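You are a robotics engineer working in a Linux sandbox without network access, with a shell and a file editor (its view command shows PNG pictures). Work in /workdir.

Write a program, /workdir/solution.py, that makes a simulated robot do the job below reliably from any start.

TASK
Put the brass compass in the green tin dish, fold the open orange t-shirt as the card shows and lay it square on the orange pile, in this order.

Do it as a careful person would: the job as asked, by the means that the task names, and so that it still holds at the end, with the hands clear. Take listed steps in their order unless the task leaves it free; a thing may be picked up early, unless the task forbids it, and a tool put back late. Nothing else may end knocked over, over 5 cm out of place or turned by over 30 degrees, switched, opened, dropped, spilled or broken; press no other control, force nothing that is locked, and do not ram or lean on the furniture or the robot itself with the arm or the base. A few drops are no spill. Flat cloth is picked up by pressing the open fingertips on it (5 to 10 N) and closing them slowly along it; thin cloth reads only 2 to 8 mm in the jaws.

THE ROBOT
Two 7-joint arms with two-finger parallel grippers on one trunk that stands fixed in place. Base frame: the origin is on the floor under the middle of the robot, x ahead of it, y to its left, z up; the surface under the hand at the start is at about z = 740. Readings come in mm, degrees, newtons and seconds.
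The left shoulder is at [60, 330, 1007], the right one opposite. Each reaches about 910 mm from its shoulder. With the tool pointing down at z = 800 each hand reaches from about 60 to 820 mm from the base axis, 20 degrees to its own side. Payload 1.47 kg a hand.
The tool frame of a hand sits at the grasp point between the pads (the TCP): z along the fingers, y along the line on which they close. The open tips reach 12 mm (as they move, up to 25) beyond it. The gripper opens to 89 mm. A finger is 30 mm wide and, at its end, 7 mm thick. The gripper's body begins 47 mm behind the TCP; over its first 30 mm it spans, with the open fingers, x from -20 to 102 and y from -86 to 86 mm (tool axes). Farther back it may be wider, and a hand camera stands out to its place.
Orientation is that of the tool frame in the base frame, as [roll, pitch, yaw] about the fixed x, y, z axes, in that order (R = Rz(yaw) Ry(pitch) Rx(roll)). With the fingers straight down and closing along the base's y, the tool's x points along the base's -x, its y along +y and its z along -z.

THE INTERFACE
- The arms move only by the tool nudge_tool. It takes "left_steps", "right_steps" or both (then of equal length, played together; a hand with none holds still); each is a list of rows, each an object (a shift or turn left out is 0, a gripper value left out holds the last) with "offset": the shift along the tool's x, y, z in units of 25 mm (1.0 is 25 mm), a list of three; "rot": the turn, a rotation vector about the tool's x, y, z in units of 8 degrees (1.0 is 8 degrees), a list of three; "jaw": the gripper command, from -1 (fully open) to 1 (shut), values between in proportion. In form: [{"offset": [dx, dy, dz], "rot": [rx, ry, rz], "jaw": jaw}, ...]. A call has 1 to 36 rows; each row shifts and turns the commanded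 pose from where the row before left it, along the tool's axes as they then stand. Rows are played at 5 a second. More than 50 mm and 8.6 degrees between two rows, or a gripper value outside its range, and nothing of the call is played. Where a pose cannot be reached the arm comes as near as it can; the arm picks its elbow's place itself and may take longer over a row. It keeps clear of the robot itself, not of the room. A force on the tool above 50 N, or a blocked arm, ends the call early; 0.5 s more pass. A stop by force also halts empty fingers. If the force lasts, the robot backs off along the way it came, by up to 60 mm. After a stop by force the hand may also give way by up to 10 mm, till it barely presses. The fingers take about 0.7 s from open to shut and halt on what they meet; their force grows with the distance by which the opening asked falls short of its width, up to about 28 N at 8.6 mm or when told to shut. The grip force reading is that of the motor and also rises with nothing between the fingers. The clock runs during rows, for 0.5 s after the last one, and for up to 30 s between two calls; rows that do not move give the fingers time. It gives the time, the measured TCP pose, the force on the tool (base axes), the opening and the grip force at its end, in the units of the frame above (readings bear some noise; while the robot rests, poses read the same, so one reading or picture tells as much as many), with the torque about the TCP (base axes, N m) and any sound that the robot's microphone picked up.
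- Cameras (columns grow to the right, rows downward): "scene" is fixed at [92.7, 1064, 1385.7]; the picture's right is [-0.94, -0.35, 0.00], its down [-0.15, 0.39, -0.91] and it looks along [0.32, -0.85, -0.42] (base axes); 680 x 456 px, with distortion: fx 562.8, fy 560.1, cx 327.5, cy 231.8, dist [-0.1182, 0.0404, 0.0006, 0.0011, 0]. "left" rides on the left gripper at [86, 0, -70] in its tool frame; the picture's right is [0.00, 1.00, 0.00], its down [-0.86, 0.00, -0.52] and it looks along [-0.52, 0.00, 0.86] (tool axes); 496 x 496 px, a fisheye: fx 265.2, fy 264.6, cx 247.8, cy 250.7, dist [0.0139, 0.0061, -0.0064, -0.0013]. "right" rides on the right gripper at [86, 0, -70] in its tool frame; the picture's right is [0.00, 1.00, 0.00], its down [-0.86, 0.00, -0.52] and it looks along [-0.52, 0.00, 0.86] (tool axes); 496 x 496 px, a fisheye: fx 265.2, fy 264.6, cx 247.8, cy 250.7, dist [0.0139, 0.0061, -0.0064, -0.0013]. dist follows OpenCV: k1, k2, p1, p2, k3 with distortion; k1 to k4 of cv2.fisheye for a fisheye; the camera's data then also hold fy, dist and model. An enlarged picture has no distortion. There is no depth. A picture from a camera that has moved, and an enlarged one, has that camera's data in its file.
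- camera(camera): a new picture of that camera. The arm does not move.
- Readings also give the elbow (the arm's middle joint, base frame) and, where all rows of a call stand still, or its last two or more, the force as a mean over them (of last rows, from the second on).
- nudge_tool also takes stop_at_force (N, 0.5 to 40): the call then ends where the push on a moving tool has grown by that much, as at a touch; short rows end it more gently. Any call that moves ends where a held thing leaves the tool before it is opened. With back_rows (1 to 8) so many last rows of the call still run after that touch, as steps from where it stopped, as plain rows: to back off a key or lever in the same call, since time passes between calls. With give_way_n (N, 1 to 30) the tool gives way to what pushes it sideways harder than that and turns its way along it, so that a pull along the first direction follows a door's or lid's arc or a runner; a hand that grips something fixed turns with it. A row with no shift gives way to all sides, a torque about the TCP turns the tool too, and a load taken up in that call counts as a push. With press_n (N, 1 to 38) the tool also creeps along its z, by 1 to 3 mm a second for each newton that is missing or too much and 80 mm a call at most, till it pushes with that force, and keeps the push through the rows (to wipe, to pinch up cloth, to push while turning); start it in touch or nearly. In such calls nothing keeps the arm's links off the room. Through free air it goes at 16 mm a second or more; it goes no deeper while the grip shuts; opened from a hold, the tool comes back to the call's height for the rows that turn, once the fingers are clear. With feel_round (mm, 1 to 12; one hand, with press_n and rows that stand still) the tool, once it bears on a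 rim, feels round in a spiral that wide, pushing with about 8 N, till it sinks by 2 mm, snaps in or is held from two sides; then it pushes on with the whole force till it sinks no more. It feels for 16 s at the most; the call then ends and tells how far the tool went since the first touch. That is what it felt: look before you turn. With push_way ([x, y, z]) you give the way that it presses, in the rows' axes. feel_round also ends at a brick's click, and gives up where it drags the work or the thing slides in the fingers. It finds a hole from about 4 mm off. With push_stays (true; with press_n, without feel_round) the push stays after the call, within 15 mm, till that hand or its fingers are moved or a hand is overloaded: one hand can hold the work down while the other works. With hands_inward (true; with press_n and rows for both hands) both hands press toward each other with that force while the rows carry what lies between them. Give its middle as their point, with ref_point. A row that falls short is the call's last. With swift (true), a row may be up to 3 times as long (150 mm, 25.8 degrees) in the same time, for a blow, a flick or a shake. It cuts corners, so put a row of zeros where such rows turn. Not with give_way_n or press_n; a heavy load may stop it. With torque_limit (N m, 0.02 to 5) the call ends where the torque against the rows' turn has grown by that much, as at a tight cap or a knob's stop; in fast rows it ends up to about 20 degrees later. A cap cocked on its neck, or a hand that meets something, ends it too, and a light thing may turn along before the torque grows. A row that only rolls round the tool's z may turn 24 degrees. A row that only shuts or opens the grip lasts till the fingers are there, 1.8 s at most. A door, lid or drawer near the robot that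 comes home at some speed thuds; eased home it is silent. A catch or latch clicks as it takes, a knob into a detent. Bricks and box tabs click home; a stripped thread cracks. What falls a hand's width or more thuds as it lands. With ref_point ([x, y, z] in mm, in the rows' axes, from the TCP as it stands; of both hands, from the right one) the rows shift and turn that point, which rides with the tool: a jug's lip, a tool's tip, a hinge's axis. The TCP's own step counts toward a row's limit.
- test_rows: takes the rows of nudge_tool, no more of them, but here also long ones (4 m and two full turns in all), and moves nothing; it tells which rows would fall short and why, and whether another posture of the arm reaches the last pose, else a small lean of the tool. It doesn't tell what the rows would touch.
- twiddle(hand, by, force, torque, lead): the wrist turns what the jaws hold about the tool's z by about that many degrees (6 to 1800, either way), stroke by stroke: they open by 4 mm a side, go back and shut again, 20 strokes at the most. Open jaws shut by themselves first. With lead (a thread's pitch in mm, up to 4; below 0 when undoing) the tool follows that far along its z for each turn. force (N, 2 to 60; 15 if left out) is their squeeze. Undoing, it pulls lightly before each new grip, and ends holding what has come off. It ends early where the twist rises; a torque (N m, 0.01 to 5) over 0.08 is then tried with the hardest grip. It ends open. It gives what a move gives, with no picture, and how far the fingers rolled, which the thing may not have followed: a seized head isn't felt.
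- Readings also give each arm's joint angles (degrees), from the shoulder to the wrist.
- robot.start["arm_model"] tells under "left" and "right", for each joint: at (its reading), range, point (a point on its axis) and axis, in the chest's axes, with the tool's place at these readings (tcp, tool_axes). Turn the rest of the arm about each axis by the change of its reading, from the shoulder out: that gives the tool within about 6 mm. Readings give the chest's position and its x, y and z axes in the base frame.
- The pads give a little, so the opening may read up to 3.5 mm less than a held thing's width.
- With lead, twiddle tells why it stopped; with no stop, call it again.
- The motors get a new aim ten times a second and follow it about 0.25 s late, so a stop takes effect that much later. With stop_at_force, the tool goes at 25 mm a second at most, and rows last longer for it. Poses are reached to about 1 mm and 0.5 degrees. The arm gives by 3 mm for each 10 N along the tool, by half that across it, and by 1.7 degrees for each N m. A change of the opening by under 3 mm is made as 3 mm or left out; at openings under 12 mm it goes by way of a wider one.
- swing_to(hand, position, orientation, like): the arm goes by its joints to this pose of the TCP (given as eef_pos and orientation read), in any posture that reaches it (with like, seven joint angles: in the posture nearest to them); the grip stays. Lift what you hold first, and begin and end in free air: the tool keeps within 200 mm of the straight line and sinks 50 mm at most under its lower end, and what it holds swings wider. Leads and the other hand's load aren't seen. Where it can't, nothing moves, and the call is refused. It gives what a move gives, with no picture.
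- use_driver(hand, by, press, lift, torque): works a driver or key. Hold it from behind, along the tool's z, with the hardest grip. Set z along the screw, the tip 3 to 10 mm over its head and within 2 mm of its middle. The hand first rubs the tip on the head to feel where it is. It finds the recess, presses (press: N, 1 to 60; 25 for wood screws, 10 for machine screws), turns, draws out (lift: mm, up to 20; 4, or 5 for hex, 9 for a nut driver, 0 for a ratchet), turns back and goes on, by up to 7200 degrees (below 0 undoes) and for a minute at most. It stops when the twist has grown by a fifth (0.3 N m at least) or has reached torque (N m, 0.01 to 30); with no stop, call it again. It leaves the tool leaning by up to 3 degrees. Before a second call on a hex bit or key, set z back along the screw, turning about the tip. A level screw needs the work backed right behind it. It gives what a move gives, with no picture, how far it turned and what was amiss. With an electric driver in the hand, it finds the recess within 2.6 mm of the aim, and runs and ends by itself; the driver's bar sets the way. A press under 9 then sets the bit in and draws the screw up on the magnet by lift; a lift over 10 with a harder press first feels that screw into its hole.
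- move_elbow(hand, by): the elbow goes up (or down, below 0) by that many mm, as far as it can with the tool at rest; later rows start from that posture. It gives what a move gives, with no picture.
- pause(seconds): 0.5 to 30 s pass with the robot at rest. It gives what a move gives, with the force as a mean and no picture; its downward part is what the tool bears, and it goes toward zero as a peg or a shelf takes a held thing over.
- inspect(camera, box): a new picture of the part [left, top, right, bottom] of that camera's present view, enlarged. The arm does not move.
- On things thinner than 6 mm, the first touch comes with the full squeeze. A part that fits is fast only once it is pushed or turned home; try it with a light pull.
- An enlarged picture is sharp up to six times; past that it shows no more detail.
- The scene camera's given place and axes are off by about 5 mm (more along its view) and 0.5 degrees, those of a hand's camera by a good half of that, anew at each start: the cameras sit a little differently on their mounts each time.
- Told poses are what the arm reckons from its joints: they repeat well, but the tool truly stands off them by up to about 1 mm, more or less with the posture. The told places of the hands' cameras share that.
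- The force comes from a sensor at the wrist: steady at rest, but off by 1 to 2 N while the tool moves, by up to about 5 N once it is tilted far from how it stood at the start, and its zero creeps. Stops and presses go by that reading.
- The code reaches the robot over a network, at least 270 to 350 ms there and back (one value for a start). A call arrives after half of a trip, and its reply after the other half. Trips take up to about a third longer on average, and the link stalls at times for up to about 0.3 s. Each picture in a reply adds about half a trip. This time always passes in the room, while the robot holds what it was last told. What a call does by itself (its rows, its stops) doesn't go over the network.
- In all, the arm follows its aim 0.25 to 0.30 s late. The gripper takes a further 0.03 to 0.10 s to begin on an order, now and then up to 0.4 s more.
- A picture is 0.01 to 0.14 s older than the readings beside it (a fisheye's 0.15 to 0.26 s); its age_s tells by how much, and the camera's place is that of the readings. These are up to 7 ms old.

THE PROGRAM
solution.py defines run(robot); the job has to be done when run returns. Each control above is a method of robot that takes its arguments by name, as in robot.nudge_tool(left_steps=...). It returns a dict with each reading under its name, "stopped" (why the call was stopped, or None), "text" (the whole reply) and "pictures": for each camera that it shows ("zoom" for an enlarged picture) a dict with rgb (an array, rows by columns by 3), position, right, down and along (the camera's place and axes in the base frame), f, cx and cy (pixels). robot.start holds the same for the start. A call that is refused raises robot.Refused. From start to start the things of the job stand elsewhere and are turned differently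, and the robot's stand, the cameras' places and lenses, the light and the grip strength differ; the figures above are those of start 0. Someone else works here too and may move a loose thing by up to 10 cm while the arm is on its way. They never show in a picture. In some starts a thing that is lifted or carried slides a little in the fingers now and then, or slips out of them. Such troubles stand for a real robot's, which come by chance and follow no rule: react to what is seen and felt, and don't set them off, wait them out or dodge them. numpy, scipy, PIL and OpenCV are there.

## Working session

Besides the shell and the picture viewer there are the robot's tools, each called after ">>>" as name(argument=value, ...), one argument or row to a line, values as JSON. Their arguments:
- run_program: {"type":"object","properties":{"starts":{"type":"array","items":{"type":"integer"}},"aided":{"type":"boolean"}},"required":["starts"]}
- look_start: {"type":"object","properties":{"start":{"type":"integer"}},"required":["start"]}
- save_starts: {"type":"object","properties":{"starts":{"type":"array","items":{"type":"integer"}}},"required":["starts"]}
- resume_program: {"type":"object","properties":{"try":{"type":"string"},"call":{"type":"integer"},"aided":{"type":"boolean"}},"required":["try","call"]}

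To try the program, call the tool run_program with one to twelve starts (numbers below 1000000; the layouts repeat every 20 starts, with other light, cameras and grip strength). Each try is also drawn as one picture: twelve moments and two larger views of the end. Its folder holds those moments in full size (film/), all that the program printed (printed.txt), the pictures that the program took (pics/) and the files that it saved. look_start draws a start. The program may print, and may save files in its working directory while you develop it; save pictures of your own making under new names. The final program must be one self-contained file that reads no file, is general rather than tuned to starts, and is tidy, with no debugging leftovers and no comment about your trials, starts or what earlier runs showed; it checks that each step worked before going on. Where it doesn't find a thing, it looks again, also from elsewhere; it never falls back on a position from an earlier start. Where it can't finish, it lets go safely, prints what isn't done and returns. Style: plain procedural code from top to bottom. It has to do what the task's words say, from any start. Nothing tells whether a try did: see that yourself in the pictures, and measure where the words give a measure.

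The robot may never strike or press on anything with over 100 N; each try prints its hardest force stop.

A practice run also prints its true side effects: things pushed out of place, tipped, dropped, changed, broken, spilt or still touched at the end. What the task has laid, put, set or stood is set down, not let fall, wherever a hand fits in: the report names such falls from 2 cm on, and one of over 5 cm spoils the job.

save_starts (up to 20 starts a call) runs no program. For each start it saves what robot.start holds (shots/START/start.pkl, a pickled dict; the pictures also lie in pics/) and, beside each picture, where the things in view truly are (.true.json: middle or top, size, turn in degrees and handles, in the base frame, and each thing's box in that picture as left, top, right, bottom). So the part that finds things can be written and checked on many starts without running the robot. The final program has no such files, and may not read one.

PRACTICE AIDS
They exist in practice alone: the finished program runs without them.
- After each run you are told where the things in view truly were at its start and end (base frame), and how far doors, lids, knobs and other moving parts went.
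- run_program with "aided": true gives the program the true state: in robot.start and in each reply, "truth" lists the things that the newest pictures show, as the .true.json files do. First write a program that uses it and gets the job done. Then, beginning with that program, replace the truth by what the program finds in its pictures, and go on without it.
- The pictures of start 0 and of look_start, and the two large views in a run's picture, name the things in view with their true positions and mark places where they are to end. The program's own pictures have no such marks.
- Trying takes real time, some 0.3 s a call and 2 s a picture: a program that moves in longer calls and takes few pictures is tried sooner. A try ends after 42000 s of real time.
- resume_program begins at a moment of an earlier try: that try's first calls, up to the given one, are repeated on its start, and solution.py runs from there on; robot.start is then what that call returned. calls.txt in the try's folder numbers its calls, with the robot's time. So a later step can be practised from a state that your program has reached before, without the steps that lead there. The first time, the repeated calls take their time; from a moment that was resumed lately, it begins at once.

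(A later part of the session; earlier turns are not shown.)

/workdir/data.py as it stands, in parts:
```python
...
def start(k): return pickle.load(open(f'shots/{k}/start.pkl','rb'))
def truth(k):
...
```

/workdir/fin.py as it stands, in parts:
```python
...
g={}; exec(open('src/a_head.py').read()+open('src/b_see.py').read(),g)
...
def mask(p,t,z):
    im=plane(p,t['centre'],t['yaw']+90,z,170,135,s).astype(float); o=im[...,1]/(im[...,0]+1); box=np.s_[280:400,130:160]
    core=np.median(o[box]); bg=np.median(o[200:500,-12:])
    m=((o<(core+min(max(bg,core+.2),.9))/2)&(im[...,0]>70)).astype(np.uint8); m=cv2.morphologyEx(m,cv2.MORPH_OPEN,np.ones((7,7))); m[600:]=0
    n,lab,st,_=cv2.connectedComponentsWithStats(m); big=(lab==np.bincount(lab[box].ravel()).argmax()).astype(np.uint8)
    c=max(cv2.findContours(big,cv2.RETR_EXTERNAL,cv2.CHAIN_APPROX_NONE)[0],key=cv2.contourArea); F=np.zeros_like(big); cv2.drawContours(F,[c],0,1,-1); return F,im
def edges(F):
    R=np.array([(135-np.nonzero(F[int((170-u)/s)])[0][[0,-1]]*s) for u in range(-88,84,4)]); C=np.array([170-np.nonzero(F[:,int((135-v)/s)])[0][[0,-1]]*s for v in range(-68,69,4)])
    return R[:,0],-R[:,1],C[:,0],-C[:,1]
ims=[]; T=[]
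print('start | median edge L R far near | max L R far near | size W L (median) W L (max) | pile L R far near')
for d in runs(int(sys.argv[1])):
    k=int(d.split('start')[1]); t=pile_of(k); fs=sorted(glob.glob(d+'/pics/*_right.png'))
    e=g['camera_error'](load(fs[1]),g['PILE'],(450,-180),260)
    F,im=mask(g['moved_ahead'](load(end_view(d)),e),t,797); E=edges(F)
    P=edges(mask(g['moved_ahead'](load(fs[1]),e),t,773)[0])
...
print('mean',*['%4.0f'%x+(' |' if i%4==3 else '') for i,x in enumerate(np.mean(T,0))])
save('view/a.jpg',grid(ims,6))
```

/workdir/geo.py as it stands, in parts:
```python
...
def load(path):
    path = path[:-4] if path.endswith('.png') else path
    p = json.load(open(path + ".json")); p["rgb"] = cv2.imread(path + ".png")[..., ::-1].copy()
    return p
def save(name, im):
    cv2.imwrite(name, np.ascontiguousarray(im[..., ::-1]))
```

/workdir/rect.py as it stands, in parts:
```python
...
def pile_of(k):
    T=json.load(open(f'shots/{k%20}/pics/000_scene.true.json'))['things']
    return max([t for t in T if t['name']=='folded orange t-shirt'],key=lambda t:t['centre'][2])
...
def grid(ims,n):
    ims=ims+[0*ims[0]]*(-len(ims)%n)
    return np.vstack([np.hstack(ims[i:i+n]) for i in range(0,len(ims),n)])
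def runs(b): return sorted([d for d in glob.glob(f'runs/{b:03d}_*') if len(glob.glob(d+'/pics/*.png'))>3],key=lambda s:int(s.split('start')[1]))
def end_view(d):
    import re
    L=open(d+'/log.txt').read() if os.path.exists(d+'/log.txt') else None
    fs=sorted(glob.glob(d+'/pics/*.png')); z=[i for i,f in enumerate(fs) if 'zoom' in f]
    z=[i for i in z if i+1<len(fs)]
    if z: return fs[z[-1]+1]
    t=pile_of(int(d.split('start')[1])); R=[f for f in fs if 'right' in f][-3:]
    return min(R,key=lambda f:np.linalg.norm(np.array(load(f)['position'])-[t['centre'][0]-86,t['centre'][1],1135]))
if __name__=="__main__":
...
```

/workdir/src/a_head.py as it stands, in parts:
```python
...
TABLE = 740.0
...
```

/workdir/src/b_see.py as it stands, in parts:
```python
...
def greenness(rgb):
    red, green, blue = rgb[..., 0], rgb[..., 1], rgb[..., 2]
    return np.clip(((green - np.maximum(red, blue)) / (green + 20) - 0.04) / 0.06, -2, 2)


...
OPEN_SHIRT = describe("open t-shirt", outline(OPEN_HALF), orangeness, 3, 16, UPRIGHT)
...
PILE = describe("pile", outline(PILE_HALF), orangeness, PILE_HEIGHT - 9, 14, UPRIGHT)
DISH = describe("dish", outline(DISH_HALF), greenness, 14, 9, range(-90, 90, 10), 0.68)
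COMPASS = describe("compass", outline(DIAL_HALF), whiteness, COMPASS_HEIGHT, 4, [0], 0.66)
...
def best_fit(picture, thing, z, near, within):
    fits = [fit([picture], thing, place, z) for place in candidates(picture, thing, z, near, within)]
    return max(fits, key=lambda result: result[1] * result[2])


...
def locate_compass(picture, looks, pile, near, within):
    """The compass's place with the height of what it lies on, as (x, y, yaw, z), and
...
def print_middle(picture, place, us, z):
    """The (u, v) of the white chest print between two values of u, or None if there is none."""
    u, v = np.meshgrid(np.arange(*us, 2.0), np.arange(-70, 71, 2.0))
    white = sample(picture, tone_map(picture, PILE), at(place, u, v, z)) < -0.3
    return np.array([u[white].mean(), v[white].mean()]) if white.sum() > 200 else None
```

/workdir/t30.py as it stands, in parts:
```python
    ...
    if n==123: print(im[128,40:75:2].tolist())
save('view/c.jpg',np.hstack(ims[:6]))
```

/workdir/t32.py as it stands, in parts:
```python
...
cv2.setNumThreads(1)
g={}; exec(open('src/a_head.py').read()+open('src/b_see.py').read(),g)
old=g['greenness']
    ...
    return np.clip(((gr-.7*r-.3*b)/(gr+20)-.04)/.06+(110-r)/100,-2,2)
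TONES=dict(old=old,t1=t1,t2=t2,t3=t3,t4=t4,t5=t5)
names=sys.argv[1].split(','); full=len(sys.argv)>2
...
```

```bash
cd /workdir && python - <<'E'
s=open('t32.py').read()
s=s.replace("TONES=dict(old=old,t1=t1,t2=t2,t3=t3,t4=t4,t5=t5)","""def mk(w,o): return lambda rgb:np.clip(((rgb[...,1]-w*rgb[...,0]-(1-w)*rgb[...,2])/(rgb[...,1]+20)-o)/.06,-2,2)
TONES=dict(old=old,t3=t3,a=mk(.8,.06),b=mk(.8,.09),c=mk(.7,.11),d=mk(.6,.12),e=mk(.7,.05))""")
open('t32.py','w').write(s)
E
time python t32.py t3,a,b,c,d,e; time python t32.py old,t3,a,c full
```

```text
R t3 n 600 found 0.995 on_edge pct1,5,25,50 [0.76 0.78 1.   1.  ] bias [-0.8 -1.3] sd [3.6 2.6] max err 11.0 >14: 0 yaw>15: 0
R a n 600 found 0.993 on_edge pct1,5,25,50 [0.76 0.8  0.99 1.  ] bias [-0.8 -1.3] sd [3.6 2.6] max err 11.0 >14: 0 yaw>15: 0
R b n 600 found 0.993 on_edge pct1,5,25,50 [0.74 0.87 1.   1.  ] bias [-1.  -1.3] sd [3.5 2.6] max err 11.0 >14: 0 yaw>15: 0
R c n 600 found 0.995 on_edge pct1,5,25,50 [0.76 0.81 1.   1.  ] bias [-1.  -1.3] sd [3.6 2.6] max err 11.0 >14: 0 yaw>15: 0
R d n 600 found 0.995 on_edge pct1,5,25,50 [0.72 0.77 1.   1.  ] bias [-0.9 -1.3] sd [3.6 2.6] max err 11.0 >14: 0 yaw>15: 0
R e n 600 found 0.995 on_edge pct1,5,25,50 [0.71 0.77 0.97 1.  ] bias [-0.6 -1.3] sd [3.6 2.6] max err 11.0 >14: 0 yaw>15: 0
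L t3 n 181 found 0.917 on_edge pct1,5,25,50 [0.56 0.67 0.73 0.79] bias [-2.5  1.6] sd [3.7 3.8] max err 16.0 >14: 2 yaw>15: 0
L a n 181 found 0.945 on_edge pct1,5,25,50 [0.56 0.68 0.74 0.79] bias [-2.   1.2] sd [3.8 3.7] max err 15.0 >14: 1 yaw>15: 0
L b n 181 found 0.956 on_edge pct1,5,25,50 [0.62 0.69 0.76 0.79] bias [-1.6  0.9] sd [3.8 3.8] max err 15.0 >14: 1 yaw>15: 0
L c n 181 found 0.950 on_edge pct1,5,25,50 [0.58 0.69 0.74 0.79] bias [-2.1  1.3] sd [3.8 3.7] max err 15.0 >14: 1 yaw>15: 0
L d n 181 found 0.906 on_edge pct1,5,25,50 [0.56 0.64 0.73 0.79] bias [-2.8  1.7] sd [3.7 3.8] max err 16.0 >14: 2 yaw>15: 0
L e n 181 found 0.884 on_edge pct1,5,25,50 [0.56 0.63 0.72 0.77] bias [-2.9  2. ] sd [3.7 3.8] max err 16.0 >14: 2 yaw>15: 0
R old n 600 found 0.980 on_edge pct1,5,25,50 [0.6  0.76 0.97 1.  ] bias [-0.5 -1.2] sd [3.3 2.6] max err 11.0 >14: 0 yaw>15: 0
R t3 n 600 found 0.995 on_edge pct1,5,25,50 [0.76 0.77 0.99 1.  ] bias [-0.8 -1.3] sd [3.7 2.6] max err 11.0 >14: 0 yaw>15: 0
R a n 600 found 0.993 on_edge pct1,5,25,50 [0.76 0.79 0.99 1.  ] bias [-0.8 -1.3] sd [3.6 2.6] max err 11.0 >14: 0 yaw>15: 0
R c n 600 found 0.995 on_edge pct1,5,25,50 [0.76 0.79 1.   1.  ] bias [-1.  -1.3] sd [3.6 2.6] max err 11.0 >14: 0 yaw>15: 0
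L old n 181 found 0.912 on_edge pct1,5,25,50 [0.58 0.63 0.74 0.78] bias [-0.8  0. ] sd [3.7 3.8] max err 14.0 >14: 0 yaw>15: 0
L t3 n 181 found 0.934 on_edge pct1,5,25,50 [0.56 0.67 0.73 0.79] bias [-2.4  1.5] sd [3.8 3.8] max err 16.0 >14: 2 yaw>15: 0
L a n 181 found 0.945 on_edge pct1,5,25,50 [0.56 0.68 0.74 0.79] bias [-1.9  1.2] sd [3.8 3.7] max err 15.0 >14: 1 yaw>15: 0
L c n 181 found 0.956 on_edge pct1,5,25,50 [0.58 0.69 0.76 0.79] bias [-2.1  1.2] sd [3.8 3.8] max err 15.0 >14: 1 yaw>15: 0
real	0m44.128s
user	1m25.329s
sys	0m0.366s

real	4m1.841s
user	7m21.805s
sys	0m26.314s
```

```bash
cd /workdir && python - <<'E'
p='src/b_see.py'; s=open(p).read()
old="    return np.clip(((green - np.maximum(red, blue)) / (green + 20) - 0.04) / 0.06, -2, 2)\n"
new="    return np.clip(((green - 0.8 * red - 0.2 * blue) / (green + 20) - 0.09) / 0.06, -2, 2)\n"
assert old in s; open(p,'w').write(s.replace(old,new))
E
python t32.py old full; python - <<'E'
import pickle,numpy as np
D,n,R=pickle.load(open('/workdir/view/dishres.pkl','rb'))
for x,r in zip(D,R[:,0]):
    if x[1]=='R' and r[4]<.76: print(x[0],r.round(2))
E
ls shots | wc -l; cat data.py; cat t2.py | head -40
```

```text
R old n 600 found 0.993 on_edge pct1,5,25,50 [0.74 0.86 0.99 1.  ] bias [-1.  -1.3] sd [3.5 2.6] max err 11.0 >14: 0 yaw>15: 0
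L old n 181 found 0.956 on_edge pct1,5,25,50 [0.62 0.69 0.76 0.79] bias [-1.6  0.9] sd [3.8 3.8] max err 15.0 >14: 1 yaw>15: 0
runs/018_start91/pics/099_right.png [-2.54  0.3   1.36  1.    0.74]
runs/022_start1045/pics/002_right.png [ 5.05 -0.99 -0.01  1.    0.76]
runs/039_start245/pics/016_right.png [ 1.44 -0.71  0.06  1.    0.76]
runs/042_start1063/pics/016_right.png [-5.42  3.57 -1.46  1.    0.71]
runs/042_start1063/pics/036_right.png [-6.42  3.15 -0.15  1.    0.61]
runs/042_start1063/pics/045_right.png [-6.55  3.93 -1.14  1.    0.7 ]
runs/042_start1063/pics/121_right.png [-4.8   4.01 -1.77  1.    0.43]
runs/042_start1063/pics/125_right.png [-2.88  9.63  1.37  1.    0.53]
runs/042_start1063/pics/127_right.png [-4.92  4.96 -0.02  1.    0.76]
runs/042_start1063/pics/129_right.png [-4.82  3.53 -0.86  1.    0.54]
80
import pickle,json,numpy as np
KS=list(range(20))+list(range(100,120))+list(range(200,240))
def start(k): return pickle.load(open(f'shots/{k}/start.pkl','rb'))
def truth(k):
    d={}
    for c in ('scene','left','right'):
        for t in json.load(open(f'shots/{k}/pics/000_{c}.true.json'))['things']:
            n=t['name']
            if n=='folded orange t-shirt' and t['centre'][2]<760: n='lower'
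            d[n]=t
    c=np.array(d['orange t-shirt']['own_corners']); o=(c[0]+c[1])/2; u=np.array(d['orange t-shirt']['neck'])-o
    d['shirt']=np.array([o[0],o[1],np.degrees(np.arctan2(u[1],u[0]))])
    p=d['folded orange t-shirt']; d['pile']=np.array([*p['centre'][:2],p['yaw']+90])
    p=d['green tin dish']; d['dish']=np.array([*p['centre'][:2],p['yaw']])
    d['compass']=np.array(d['brass compass']['centre'])
    return d
import time
from data import *
exec(open('src/a_head.py').read()+open('src/b_see.py').read())
def dbg(p,thing,z,near=(500,50),within=480):
    f=[fit([p],thing,c,z) for c in candidates(p,thing,z,near,within)]
    return sorted(f,key=lambda x:-x[1]*x[2])
E={}
for k in KS:
    s=start(k)['pictures']; t=truth(k)
    for n,cam,th,sup,tr in [('shirt','left',OPEN_SHIRT,740,t['shirt']),('pile','right',PILE,740,t['pile']),('dishR','right',DISH,740,t['dish']+[0,0,90]),('dishL','left',DISH,740,t['dish']+[0,0,90]),('comp','right',COMPASS,782,t['compass']*[1,1,0]),
        ('xhalf','left',HALF_SHIRT,740,t['shirt']),('xstrip','left',STRIP,740,t['shirt']),('xcompT','right',COMPASS,740,t['compass']*[1,1,0])]:
        t0=time.time(); f=dbg(s[cam],th,sup+th['height']); dt=time.time()-t0
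        e=f[0][0]-tr
        oth=[x[1]*x[2] for x in f if np.linalg.norm(x[0][:2]-f[0][0][:2])>20]+[0]
        E.setdefault(n,[]).append([*e,f[0][1],f[0][2],max(oth),dt,k])
np.set_printoptions(suppress=True,linewidth=200,precision=2)
for n,v in E.items():
    v=np.array(v); ok=(v[:,3]>.7)&(v[:,4]>.75); print(n,'found',ok.sum(),'not',v[~ok,-1] if n[0]!='x' else v[:,4].max())
    if ok.any(): print('  mean',v[ok].mean(0)[:-1],'sd',v[ok].std(0)[:3],'\n  min',v[ok].min(0)[:-1],'max',v[ok].max(0)[:-1])
```

>>> save_starts(
  starts=[400,401,402,403,404,405,406,407,408,409,410,411,412,413,414,415,416,417,418,419],
)

```text
shots/400: start.pkl, pics/000_scene.true.json, pics/000_right.true.json, pics/000_left.true.json
shots/401: start.pkl, pics/000_scene.true.json, pics/000_right.true.json, pics/000_left.true.json
shots/402: start.pkl, pics/000_scene.true.json, pics/000_right.true.json, pics/000_left.true.json
shots/403: start.pkl, pics/000_scene.true.json, pics/000_right.true.json, pics/000_left.true.json
shots/404: start.pkl, pics/000_scene.true.json, pics/000_right.true.json, pics/000_left.true.json
shots/405: start.pkl, pics/000_scene.true.json, pics/000_right.true.json, pics/000_left.true.json
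shots/406: start.pkl, pics/000_scene.true.json, pics/000_right.true.json, pics/000_left.true.json
shots/407: start.pkl, pics/000_scene.true.json, pics/000_right.true.json, pics/000_left.true.json
shots/408: start.pkl, pics/000_scene.true.json, pics/000_right.true.json, pics/000_left.true.json
shots/409: start.pkl, pics/000_scene.true.json, pics/000_right.true.json, pics/000_left.true.json
shots/410: start.pkl, pics/000_scene.true.json, pics/000_right.true.json, pics/000_left.true.json
shots/411: start.pkl, pics/000_scene.true.json, pics/000_right.true.json, pics/000_left.true.json
shots/412: start.pkl, pics/000_scene.true.json, pics/000_right.true.json, pics/000_left.true.json
shots/413: start.pkl, pics/000_scene.true.json, pics/000_right.true.json, pics/000_left.true.json
shots/414: start.pkl, pics/000_scene.true.json, pics/000_right.true.json, pics/000_left.true.json
shots/415: start.pkl, pics/000_scene.true.json, pics/000_right.true.json, pics/000_left.true.json
shots/416: start.pkl, pics/000_scene.true.json, pics/000_right.true.json, pics/000_left.true.json
shots/417: start.pkl, pics/000_scene.true.json, pics/000_right.true.json, pics/000_left.true.json
shots/418: start.pkl, pics/000_scene.true.json, pics/000_right.true.json, pics/000_left.true.json
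shots/419: start.pkl, pics/000_scene.true.json, pics/000_right.true.json, pics/000_left.true.json
```

>>> save_starts(
  starts=[420,421,422,423,424,425,426,427,428,429,430,431,432,433,434,435,436,437,438,439],
)

```text
shots/420: start.pkl, pics/000_scene.true.json, pics/000_right.true.json, pics/000_left.true.json
shots/421: start.pkl, pics/000_scene.true.json, pics/000_right.true.json, pics/000_left.true.json
shots/422: start.pkl, pics/000_scene.true.json, pics/000_right.true.json, pics/000_left.true.json
shots/423: start.pkl, pics/000_scene.true.json, pics/000_right.true.json, pics/000_left.true.json
shots/424: start.pkl, pics/000_scene.true.json, pics/000_right.true.json, pics/000_left.true.json
shots/425: start.pkl, pics/000_scene.true.json, pics/000_right.true.json, pics/000_left.true.json
shots/426: start.pkl, pics/000_scene.true.json, pics/000_right.true.json, pics/000_left.true.json
shots/427: start.pkl, pics/000_scene.true.json, pics/000_right.true.json, pics/000_left.true.json
shots/428: start.pkl, pics/000_scene.true.json, pics/000_right.true.json, pics/000_left.true.json
shots/429: start.pkl, pics/000_scene.true.json, pics/000_right.true.json, pics/000_left.true.json
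shots/430: start.pkl, pics/000_scene.true.json, pics/000_right.true.json, pics/000_left.true.json
shots/431: start.pkl, pics/000_scene.true.json, pics/000_right.true.json, pics/000_left.true.json
shots/432: start.pkl, pics/000_scene.true.json, pics/000_right.true.json, pics/000_left.true.json
shots/433: start.pkl, pics/000_scene.true.json, pics/000_right.true.json, pics/000_left.true.json
shots/434: start.pkl, pics/000_scene.true.json, pics/000_right.true.json, pics/000_left.true.json
shots/435: start.pkl, pics/000_scene.true.json, pics/000_right.true.json, pics/000_left.true.json
shots/436: start.pkl, pics/000_scene.true.json, pics/000_right.true.json, pics/000_left.true.json
shots/437: start.pkl, pics/000_scene.true.json, pics/000_right.true.json, pics/000_left.true.json
shots/438: start.pkl, pics/000_scene.true.json, pics/000_right.true.json, pics/000_left.true.json
shots/439: start.pkl, pics/000_scene.true.json, pics/000_right.true.json, pics/000_left.true.json
```

>>> save_starts(
  starts=[440,441,442,443,444,445,446,447,448,449,450,451,452,453,454,455,456,457,458,459],
)

```text
shots/440: start.pkl, pics/000_scene.true.json, pics/000_right.true.json, pics/000_left.true.json
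shots/441: start.pkl, pics/000_scene.true.json, pics/000_right.true.json, pics/000_left.true.json
shots/442: start.pkl, pics/000_scene.true.json, pics/000_right.true.json, pics/000_left.true.json
shots/443: start.pkl, pics/000_scene.true.json, pics/000_right.true.json, pics/000_left.true.json
shots/444: start.pkl, pics/000_scene.true.json, pics/000_right.true.json, pics/000_left.true.json
shots/445: start.pkl, pics/000_scene.true.json, pics/000_right.true.json, pics/000_left.true.json
shots/446: start.pkl, pics/000_scene.true.json, pics/000_right.true.json, pics/000_left.true.json
shots/447: start.pkl, pics/000_scene.true.json, pics/000_right.true.json, pics/000_left.true.json
shots/448: start.pkl, pics/000_scene.true.json, pics/000_right.true.json, pics/000_left.true.json
shots/449: start.pkl, pics/000_scene.true.json, pics/000_right.true.json, pics/000_left.true.json
shots/450: start.pkl, pics/000_scene.true.json, pics/000_right.true.json, pics/000_left.true.json
shots/451: start.pkl, pics/000_scene.true.json, pics/000_right.true.json, pics/000_left.true.json
shots/452: start.pkl, pics/000_scene.true.json, pics/000_right.true.json, pics/000_left.true.json
shots/453: start.pkl, pics/000_scene.true.json, pics/000_right.true.json, pics/000_left.true.json
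shots/454: start.pkl, pics/000_scene.true.json, pics/000_right.true.json, pics/000_left.true.json
shots/455: start.pkl, pics/000_scene.true.json, pics/000_right.true.json, pics/000_left.true.json
shots/456: start.pkl, pics/000_scene.true.json, pics/000_right.true.json, pics/000_left.true.json
shots/457: start.pkl, pics/000_scene.true.json, pics/000_right.true.json, pics/000_left.true.json
shots/458: start.pkl, pics/000_scene.true.json, pics/000_right.true.json, pics/000_left.true.json
shots/459: start.pkl, pics/000_scene.true.json, pics/000_right.true.json, pics/000_left.true.json
```

>>> save_starts(
  starts=[460,461,462,463,464,465,466,467,468,469,470,471,472,473,474,475,476,477,478,479],
)

```text
shots/460: start.pkl, pics/000_scene.true.json, pics/000_right.true.json, pics/000_left.true.json
shots/461: start.pkl, pics/000_scene.true.json, pics/000_right.true.json, pics/000_left.true.json
shots/462: start.pkl, pics/000_scene.true.json, pics/000_right.true.json, pics/000_left.true.json
shots/463: start.pkl, pics/000_scene.true.json, pics/000_right.true.json, pics/000_left.true.json
shots/464: start.pkl, pics/000_scene.true.json, pics/000_right.true.json, pics/000_left.true.json
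shots/465: start.pkl, pics/000_scene.true.json, pics/000_right.true.json, pics/000_left.true.json
shots/466: start.pkl, pics/000_scene.true.json, pics/000_right.true.json, pics/000_left.true.json
shots/467: start.pkl, pics/000_scene.true.json, pics/000_right.true.json, pics/000_left.true.json
shots/468: start.pkl, pics/000_scene.true.json, pics/000_right.true.json, pics/000_left.true.json
shots/469: start.pkl, pics/000_scene.true.json, pics/000_right.true.json, pics/000_left.true.json
shots/470: start.pkl, pics/000_scene.true.json, pics/000_right.true.json, pics/000_left.true.json
shots/471: start.pkl, pics/000_scene.true.json, pics/000_right.true.json, pics/000_left.true.json
shots/472: start.pkl, pics/000_scene.true.json, pics/000_right.true.json, pics/000_left.true.json
shots/473: start.pkl, pics/000_scene.true.json, pics/000_right.true.json, pics/000_left.true.json
shots/474: start.pkl, pics/000_scene.true.json, pics/000_right.true.json, pics/000_left.true.json
shots/475: start.pkl, pics/000_scene.true.json, pics/000_right.true.json, pics/000_left.true.json
shots/476: start.pkl, pics/000_scene.true.json, pics/000_right.true.json, pics/000_left.true.json
shots/477: start.pkl, pics/000_scene.true.json, pics/000_right.true.json, pics/000_left.true.json
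shots/478: start.pkl, pics/000_scene.true.json, pics/000_right.true.json, pics/000_left.true.json
shots/479: start.pkl, pics/000_scene.true.json, pics/000_right.true.json, pics/000_left.true.json
```

>>> save_starts(
  starts=[480,481,482,483,484,485,486,487,488,489,490,491,492,493,494,495,496,497,498,499],
)

```text
shots/480: start.pkl, pics/000_scene.true.json, pics/000_right.true.json, pics/000_left.true.json
shots/481: start.pkl, pics/000_scene.true.json, pics/000_right.true.json, pics/000_left.true.json
shots/482: start.pkl, pics/000_scene.true.json, pics/000_right.true.json, pics/000_left.true.json
shots/483: start.pkl, pics/000_scene.true.json, pics/000_right.true.json, pics/000_left.true.json
shots/484: start.pkl, pics/000_scene.true.json, pics/000_right.true.json, pics/000_left.true.json
shots/485: start.pkl, pics/000_scene.true.json, pics/000_right.true.json, pics/000_left.true.json
shots/486: start.pkl, pics/000_scene.true.json, pics/000_right.true.json, pics/000_left.true.json
shots/487: start.pkl, pics/000_scene.true.json, pics/000_right.true.json, pics/000_left.true.json
shots/488: start.pkl, pics/000_scene.true.json, pics/000_right.true.json, pics/000_left.true.json
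shots/489: start.pkl, pics/000_scene.true.json, pics/000_right.true.json, pics/000_left.true.json
shots/490: start.pkl, pics/000_scene.true.json, pics/000_right.true.json, pics/000_left.true.json
shots/491: start.pkl, pics/000_scene.true.json, pics/000_right.true.json, pics/000_left.true.json
shots/492: start.pkl, pics/000_scene.true.json, pics/000_right.true.json, pics/000_left.true.json
shots/493: start.pkl, pics/000_scene.true.json, pics/000_right.true.json, pics/000_left.true.json
shots/494: start.pkl, pics/000_scene.true.json, pics/000_right.true.json, pics/000_left.true.json
shots/495: start.pkl, pics/000_scene.true.json, pics/000_right.true.json, pics/000_left.true.json
shots/496: start.pkl, pics/000_scene.true.json, pics/000_right.true.json, pics/000_left.true.json
shots/497: start.pkl, pics/000_scene.true.json, pics/000_right.true.json, pics/000_left.true.json
shots/498: start.pkl, pics/000_scene.true.json, pics/000_right.true.json, pics/000_left.true.json
shots/499: start.pkl, pics/000_scene.true.json, pics/000_right.true.json, pics/000_left.true.json
```

>>> save_starts(
  starts=[500,501,502,503,504,505,506,507,508,509,510,511,512,513,514,515,516,517,518,519],
)

```text
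shots/500: start.pkl, pics/000_scene.true.json, pics/000_right.true.json, pics/000_left.true.json
shots/501: start.pkl, pics/000_scene.true.json, pics/000_right.true.json, pics/000_left.true.json
shots/502: start.pkl, pics/000_scene.true.json, pics/000_right.true.json, pics/000_left.true.json
shots/503: start.pkl, pics/000_scene.true.json, pics/000_right.true.json, pics/000_left.true.json
shots/504: start.pkl, pics/000_scene.true.json, pics/000_right.true.json, pics/000_left.true.json
shots/505: start.pkl, pics/000_scene.true.json, pics/000_right.true.json, pics/000_left.true.json
shots/506: start.pkl, pics/000_scene.true.json, pics/000_right.true.json, pics/000_left.true.json
shots/507: start.pkl, pics/000_scene.true.json, pics/000_right.true.json, pics/000_left.true.json
shots/508: start.pkl, pics/000_scene.true.json, pics/000_right.true.json, pics/000_left.true.json
shots/509: start.pkl, pics/000_scene.true.json, pics/000_right.true.json, pics/000_left.true.json
shots/510: start.pkl, pics/000_scene.true.json, pics/000_right.true.json, pics/000_left.true.json
shots/511: start.pkl, pics/000_scene.true.json, pics/000_right.true.json, pics/000_left.true.json
shots/512: start.pkl, pics/000_scene.true.json, pics/000_right.true.json, pics/000_left.true.json
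shots/513: start.pkl, pics/000_scene.true.json, pics/000_right.true.json, pics/000_left.true.json
shots/514: start.pkl, pics/000_scene.true.json, pics/000_right.true.json, pics/000_left.true.json
shots/515: start.pkl, pics/000_scene.true.json, pics/000_right.true.json, pics/000_left.true.json
shots/516: start.pkl, pics/000_scene.true.json, pics/000_right.true.json, pics/000_left.true.json
shots/517: start.pkl, pics/000_scene.true.json, pics/000_right.true.json, pics/000_left.true.json
shots/518: start.pkl, pics/000_scene.true.json, pics/000_right.true.json, pics/000_left.true.json
shots/519: start.pkl, pics/000_scene.true.json, pics/000_right.true.json, pics/000_left.true.json
```

>>> save_starts(
  starts=[520,521,522,523,524,525,526,527,528,529,530,531,532,533,534,535,536,537,538,539],
)

```text
shots/520: start.pkl, pics/000_scene.true.json, pics/000_right.true.json, pics/000_left.true.json
shots/521: start.pkl, pics/000_scene.true.json, pics/000_right.true.json, pics/000_left.true.json
shots/522: start.pkl, pics/000_scene.true.json, pics/000_right.true.json, pics/000_left.true.json
shots/523: start.pkl, pics/000_scene.true.json, pics/000_right.true.json, pics/000_left.true.json
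shots/524: start.pkl, pics/000_scene.true.json, pics/000_right.true.json, pics/000_left.true.json
shots/525: start.pkl, pics/000_scene.true.json, pics/000_right.true.json, pics/000_left.true.json
shots/526: start.pkl, pics/000_scene.true.json, pics/000_right.true.json, pics/000_left.true.json
shots/527: start.pkl, pics/000_scene.true.json, pics/000_right.true.json, pics/000_left.true.json
shots/528: start.pkl, pics/000_scene.true.json, pics/000_right.true.json, pics/000_left.true.json
shots/529: start.pkl, pics/000_scene.true.json, pics/000_right.true.json, pics/000_left.true.json
shots/530: start.pkl, pics/000_scene.true.json, pics/000_right.true.json, pics/000_left.true.json
shots/531: start.pkl, pics/000_scene.true.json, pics/000_right.true.json, pics/000_left.true.json
shots/532: start.pkl, pics/000_scene.true.json, pics/000_right.true.json, pics/000_left.true.json
shots/533: start.pkl, pics/000_scene.true.json, pics/000_right.true.json, pics/000_left.true.json
shots/534: start.pkl, pics/000_scene.true.json, pics/000_right.true.json, pics/000_left.true.json
shots/535: start.pkl, pics/000_scene.true.json, pics/000_right.true.json, pics/000_left.true.json
shots/536: start.pkl, pics/000_scene.true.json, pics/000_right.true.json, pics/000_left.true.json
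shots/537: start.pkl, pics/000_scene.true.json, pics/000_right.true.json, pics/000_left.true.json
shots/538: start.pkl, pics/000_scene.true.json, pics/000_right.true.json, pics/000_left.true.json
shots/539: start.pkl, pics/000_scene.true.json, pics/000_right.true.json, pics/000_left.true.json
```

>>> save_starts(
  starts=[540,541,542,543,544,545,546,547,548,549,550,551,552,553,554,555,556,557,558,559],
)

```text
shots/540: start.pkl, pics/000_scene.true.json, pics/000_right.true.json, pics/000_left.true.json
shots/541: start.pkl, pics/000_scene.true.json, pics/000_right.true.json, pics/000_left.true.json
shots/542: start.pkl, pics/000_scene.true.json, pics/000_right.true.json, pics/000_left.true.json
shots/543: start.pkl, pics/000_scene.true.json, pics/000_right.true.json, pics/000_left.true.json
shots/544: start.pkl, pics/000_scene.true.json, pics/000_right.true.json, pics/000_left.true.json
shots/545: start.pkl, pics/000_scene.true.json, pics/000_right.true.json, pics/000_left.true.json
shots/546: start.pkl, pics/000_scene.true.json, pics/000_right.true.json, pics/000_left.true.json
shots/547: start.pkl, pics/000_scene.true.json, pics/000_right.true.json, pics/000_left.true.json
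shots/548: start.pkl, pics/000_scene.true.json, pics/000_right.true.json, pics/000_left.true.json
shots/549: start.pkl, pics/000_scene.true.json, pics/000_right.true.json, pics/000_left.true.json
shots/550: start.pkl, pics/000_scene.true.json, pics/000_right.true.json, pics/000_left.true.json
shots/551: start.pkl, pics/000_scene.true.json, pics/000_right.true.json, pics/000_left.true.json
shots/552: start.pkl, pics/000_scene.true.json, pics/000_right.true.json, pics/000_left.true.json
shots/553: start.pkl, pics/000_scene.true.json, pics/000_right.true.json, pics/000_left.true.json
shots/554: start.pkl, pics/000_scene.true.json, pics/000_right.true.json, pics/000_left.true.json
shots/555: start.pkl, pics/000_scene.true.json, pics/000_right.true.json, pics/000_left.true.json
shots/556: start.pkl, pics/000_scene.true.json, pics/000_right.true.json, pics/000_left.true.json
shots/557: start.pkl, pics/000_scene.true.json, pics/000_right.true.json, pics/000_left.true.json
shots/558: start.pkl, pics/000_scene.true.json, pics/000_right.true.json, pics/000_left.true.json
shots/559: start.pkl, pics/000_scene.true.json, pics/000_right.true.json, pics/000_left.true.json
```

```bash
cd /workdir; cat > t33.py <<'E'
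import os; os.environ['OMP_NUM_THREADS']='1'; os.environ['OPENBLAS_NUM_THREADS']='1'
import sys,warnings,pickle,json,numpy as np; warnings.simplefilter('ignore')
from multiprocessing import Pool
import data
exec(open('src/a_head.py').read()+open('src/b_see.py').read()); cv2.setNumThreads(1)
def one(k):
    s=data.start(k)['pictures']; t=data.truth(k%20); o={}
    for n,c,th,area,tr in [('shirt','left',OPEN_SHIRT,((280,200),200),t['shirt']),('pile','right',PILE,((450,-180),260),t['pile']),('dish','right',DISH,((550,-180),330),t['dish']+[0,0,90])]:
        p,v,e=best_fit(s[c],th,TABLE+th['height'],*area); o[n]=[*(p-tr),v,e]
        if n=='shirt':
            o['print']=[0,0,0,1,float(print_middle(s[c],p,(220,350),TABLE+3) is not None)]
    c,l=locate_compass(s['right'],[COMPASS],t['pile'],0.4*t['pile']+0.6*t['dish'],290)
    f=best_fit(s['right'],COMPASS,782+19,t['compass'],20)
    o['compass']=[*((c[:2]-t['compass'][:2]) if c is not None else (999,999)),0,f[1],f[2]]
    d,_=locate_compass(s['right'],[COMPASS],t['pile'],t['dish'],35); o['false in dish']=[0,0,0,1,float(d is None)]
    return o
if __name__=='__main__':
    KS=list(range(400,560)); R=Pool(2).map(one,KS,4); pickle.dump((KS,R),open('view/finders.pkl','wb'))
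    np.set_printoptions(suppress=True,linewidth=200,precision=2)
    for n in R[0]:
        v=np.array([r[n] for r in R]); e=np.hypot(v[:,0],v[:,1])
        print(n,'on_edge pct 0,2,10,50',np.percentile(v[:,4],(0,2,10,50)),'err pct 50,98,100',np.percentile(e,(50,98,100)))
        for i in np.argsort(v[:,4]-(e>15))[:5]: print('    ',KS[i],v[i])
E
timeout 570 python t33.py
```

```text
shirt on_edge pct 0,2,10,50 [0.9  0.95 0.98 1.  ] err pct 50,98,100 [3.29 6.8  8.69]
     460 [ 2.3   3.08 -0.28  1.    0.9 ]
     487 [-1.19  0.83 -0.41  1.    0.91]
     404 [ 3.01  1.68 -0.27  0.84  0.94]
     523 [-1.25 -1.2   0.2   0.94  0.95]
     527 [-2.1   1.72 -0.08  0.97  0.96]
print on_edge pct 0,2,10,50 [1. 1. 1. 1.] err pct 50,98,100 [0. 0. 0.]
     400 [0. 0. 0. 1. 1.]
     401 [0. 0. 0. 1. 1.]
     402 [0. 0. 0. 1. 1.]
     403 [0. 0. 0. 1. 1.]
     404 [0. 0. 0. 1. 1.]
pile on_edge pct 0,2,10,50 [0.49 1.   1.   1.  ] err pct 50,98,100 [  3.08   8.69 322.96]
     477 [ 190.46 -260.82   -4.03    0.79    0.49]
     502 [-1.14 -0.7   0.55  1.    0.99]
     400 [-1.51 -1.83 -0.25  1.    1.  ]
     401 [-0.02 -2.84  0.35  1.    1.  ]
     404 [-0.06  4.98  0.43  1.    1.  ]
dish on_edge pct 0,2,10,50 [0.73 0.77 0.98 1.  ] err pct 50,98,100 [ 3.69  8.75 13.35]
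     441 [10.25 -8.55 -0.51  1.    0.73]
     463 [ 3.42  3.57 -0.38  1.    0.77]
     523 [ 6.    0.13 -0.49  1.    0.77]
     540 [-1.65 -0.65  0.49  1.    0.77]
     474 [ 3.   -4.62  0.53  1.    0.78]
compass on_edge pct 0,2,10,50 [0.   0.24 1.   1.  ] err pct 50,98,100 [   2.94 1412.8  1412.8 ]
     414 [999. 999.   0.   0.   0.]
     469 [999. 999.   0.   0.   0.]
     477 [999. 999.   0.   0.   0.]
     541 [999.   999.     0.     0.31   0.09]
     534 [999.   999.     0.     0.14   1.  ]
false in dish on_edge pct 0,2,10,50 [1. 1. 1. 1.] err pct 50,98,100 [0. 0. 0.]
     400 [0. 0. 0. 1. 1.]
     401 [0. 0. 0. 1. 1.]
     402 [0. 0. 0. 1. 1.]
     403 [0. 0. 0. 1. 1.]
     404 [0. 0. 0. 1. 1.]
```

```bash
cd /workdir && python - <<'E'
import pickle,numpy as np,cv2
from rect import *
KS,R=pickle.load(open('view/finders.pkl','rb'))
bad=[(k,np.round(r['compass'],2).tolist()) for k,r in zip(KS,R) if abs(r['compass'][0])>15 or r['compass'][4]<.85]
for b in bad: print(b)
ims=[]
for k,_ in bad[:10]:
    im=cv2.imread(f'shots/{k}/pics/000_right.png')[...,::-1].copy(); cv2.putText(im,str(k),(5,25),0,.8,(0,0,255),2); ims.append(cv2.resize(im,(372,372)))
save('view/c.jpg',grid(ims,5))
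E
```

```text
(414, [999.0, 999.0, 0.0, 0.0, 0.0])
(430, [999.0, 999.0, 0.0, 0.35, 1.0])
(469, [999.0, 999.0, 0.0, 0.0, 0.0])
(477, [999.0, 999.0, 0.0, 0.0, 0.0])
(534, [999.0, 999.0, 0.0, 0.14, 1.0])
(541, [999.0, 999.0, 0.0, 0.31, 0.09])
(553, [999.0, 999.0, 0.0, 0.65, 1.0])
```

View /workdir/view/c.jpg

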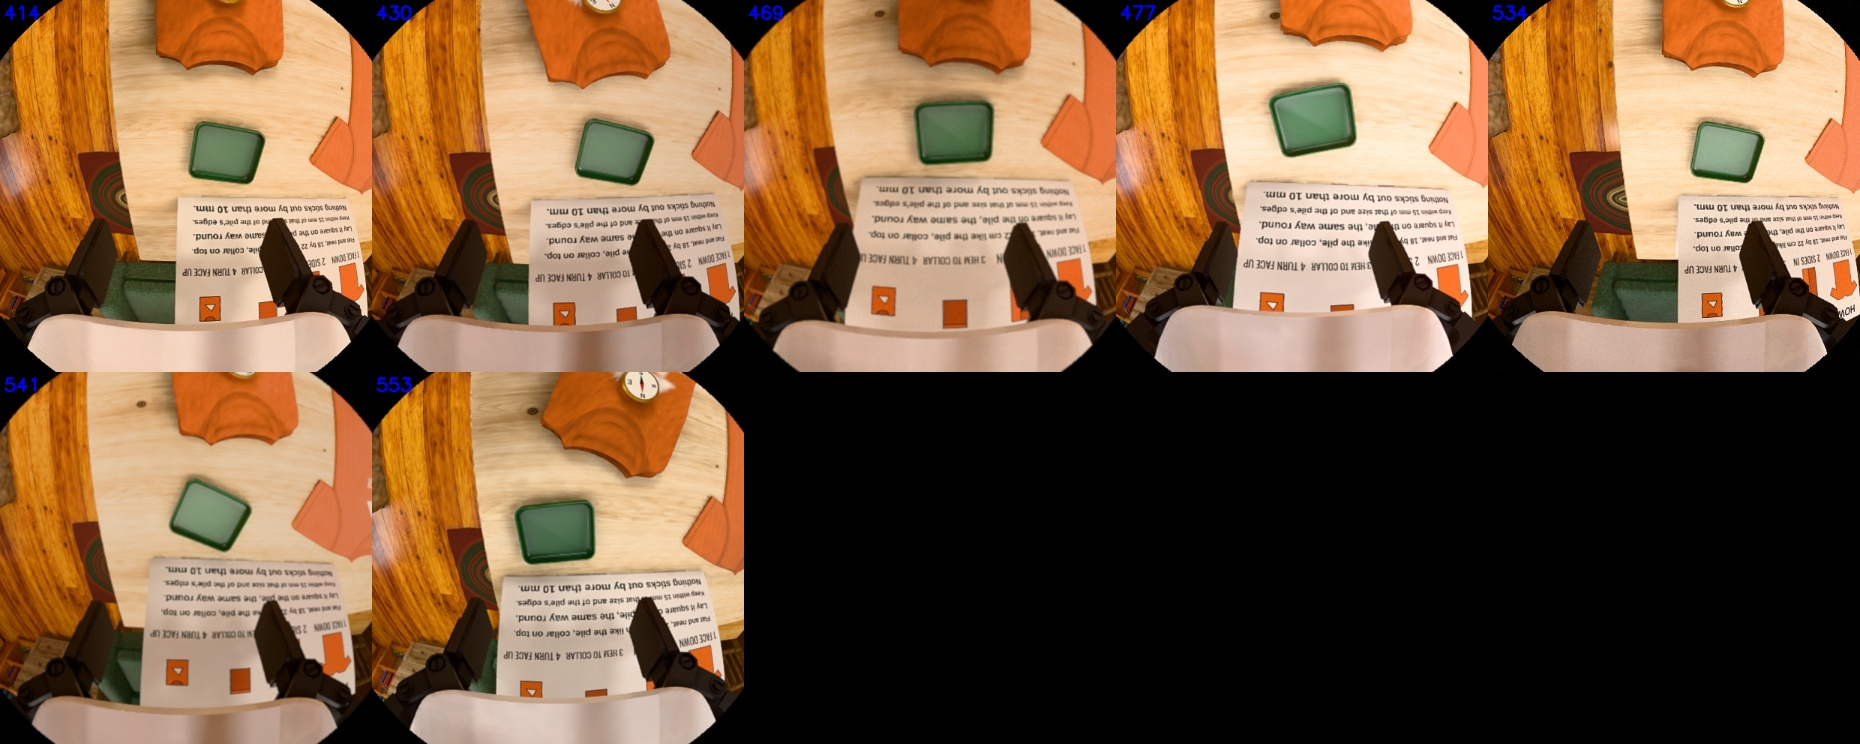

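```bash
cd /workdir && cat > fin2.py <<'E'
# fin2.py BATCH: finished outline (clean builds from 042 on), right camera corrected as the program does
import sys,warnings; warnings.simplefilter('ignore')
from rect import *
exec(open('fin.py').read().split("ims=[]; T=[]")[0])
ims=[]; T=[]
print('start | median edge L R far near | max L R far near | W L (median) W L (max) | bare pile max L R far near')
for d in runs(int(sys.argv[1])):
    k=int(d.split('start')[1]); t=pile_of(k); fs=sorted(glob.glob(d+'/pics/*_right.png')); P=[load(f) for f in fs[1:3]]; A=(g['OPEN_SHIRT'],(280,200),200)
    a=np.mean([g['camera_error'](p,*A) for p in P]); pl=[g['locate'](g['moved_ahead'](p,a),*A) for p in P]
    e=a*np.array(P[1]['along'])+(g['at'](pl[0],219,0,0)-g['at'](pl[1],219,0,0))/2
    ends=[f for f in fs[-8:] if abs(load(f)['position'][2]-1135)<6]
    F,im=mask(g['moved'](load(ends[-1]),e),t,797); E=edges(F)
    B=edges(mask(g['moved'](load(fs[3]),e),t,773)[0])
    m=[np.median(x) for x in E]; M=[x.max() for x in E]; r=[*m,*M,m[0]+m[1],m[2]+m[3],M[0]+M[1],M[2]+M[3],*[x.max() for x in B]]; T.append(r)
    print(k,*['%4.0f'%x+(' |' if i%4==3 else '') for i,x in enumerate(r)],'side out %.0f'%max((np.array(M)-m)[[0,1,3]]),'edge off %.0f'%np.abs(np.array(M)-[94.5,94.5,114.5,114.5]).max(),'pat' if len(ends)>1 else '')
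    im=cv2.resize(im.astype(np.uint8),None,fx=.6,fy=.6,interpolation=cv2.INTER_AREA); q=.6/s
    cv2.rectangle(im,(int((135-94.5)*q),int((170-114.5)*q)),(int((135+94.5)*q),int((170+114.5)*q)),(0,0,255),1); im=im[30:380].copy(); cv2.putText(im,str(k),(5,20),0,.7,(0,0,255),2); ims.append(im)
print('mean',*['%4.0f'%x+(' |' if i%4==3 else '') for i,x in enumerate(np.mean(T,0))])
save('view/a.jpg',grid(ims,6))
E
python fin2.py 42; python - <<'E'
import data,numpy as np
R=[]
for k in list(range(400,560)):
    s=data.start(k); R.append([k,*s['right_eef_pos'],*s['left_eef_pos'],s['right_orientation'][2],s['left_orientation'][2]])
R=np.array(R); np.set_printoptions(suppress=True,linewidth=200)
print(R.min(0).round(),R.max(0).round()); print(R[np.argsort(-R[:,1])[:6]].round()); print(R[np.argsort(R[:,5]-R[:,2])[:4]].round()); print(R[np.argsort(R[:,3])[:3]].round())
print([ (data.truth(k)['folding card']['centre'],data.truth(k)['folding card'].get('size')) for k in (4,6) if 'folding card' in data.truth(k)])
E
```

```text
start | median edge L R far near | max L R far near | W L (median) W L (max) | bare pile max L R far near
1060   89   84   99  114 |   94   88  113  116 |  172  214  182  230 |   90   95  107  114 | side out 5 edge off 7 pat
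1061   85   82  102  114 |   87   83  112  116 |  167  215  170  228 |   92   90  108  111 | side out 2 edge off 12 
1062   91   82  102  114 |   96   86  116  123 |  172  217  182  239 |   97   90  106  116 | side out 8 edge off 8 
1063   87   87  102  118 |   90   96  118  128 |  174  221  186  246 |   92   90  104  127 | side out 10 edge off 14 pat
1064   85   82  101  112 |   90   86  112  113 |  168  214  176  225 |   92   89  105  112 | side out 5 edge off 8 pat
1065   89   84   94  120 |   92   90  106  121 |  173  214  182  226 |   96   90  106  114 | side out 6 edge off 9 pat
1066   82   85  104  111 |   85   89  117  114 |  166  214  174  230 |   90   92  108  110 | side out 4 edge off 10 
1067   84   82  104  113 |   86   88  116  118 |  166  218  175  234 |   94   90  106  114 | side out 6 edge off 8 
1068   87   83  107  108 |   94   90  120  110 |  170  215  184  230 |   92   90  106  110 | side out 8 edge off 6 
1069   86   81  100  116 |   90   84  110  118 |  168  215  174  228 |   92   90  106  113 | side out 4 edge off 10 
1070   90   87  104  113 |   92   90  114  124 |  177  216  182  238 |   93   90  107  111 | side out 10 edge off 9 pat
1071   84   82  102  110 |   88   90  114  112 |  167  212  178  225 |   93   90  105  112 | side out 8 edge off 6 
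mean   87   83  102  114 |   90   88  114  118 |  170  215  179  232 |   93   90  106  114 |
[ 400.  365. -356.  972.  370.   80.  975. -180. -180.] [ 559.  608.  -69. 1083.  621.  332. 1082.  180.  180.]
[[ 553.  608. -212.  972.  482.  281. 1016. -180.  180.]
 [ 477.  599. -210.  974.  415.  204. 1082. -180. -180.]
 [ 469.  599. -224.  987.  482.  189.  984. -180. -180.]
 [ 423.  581. -325.  987.  379.   99. 1074.  180. -180.]
 [ 541.  576. -282. 1005.  435.  158. 1066. -180. -180.]
 [ 448.  569. -180.  980.  426.  181. 1079. -180. -180.]]
[[ 525.  429. -174. 1054.  449.  114. 1018.  180. -180.]
 [ 413.  487. -109. 1050.  426.  180. 1044.  180. -180.]
 [ 478.  433. -163. 1040.  444.  131. 1025. -180. -180.]
 [ 543.  409. -216. 1050.  456.   80. 1001.  180. -180.]]
[[ 553.  608. -212.  972.  482.  281. 1016. -180.  180.]
 [ 491.  480. -189.  972.  490.  212.  986. -180.  180.]
 [ 552.  455.  -86.  974.  401.  232. 1081.  180. -180.]]
[([771.0, -163.0, 873.0], [420.0, 193.0, 265.0])]
```

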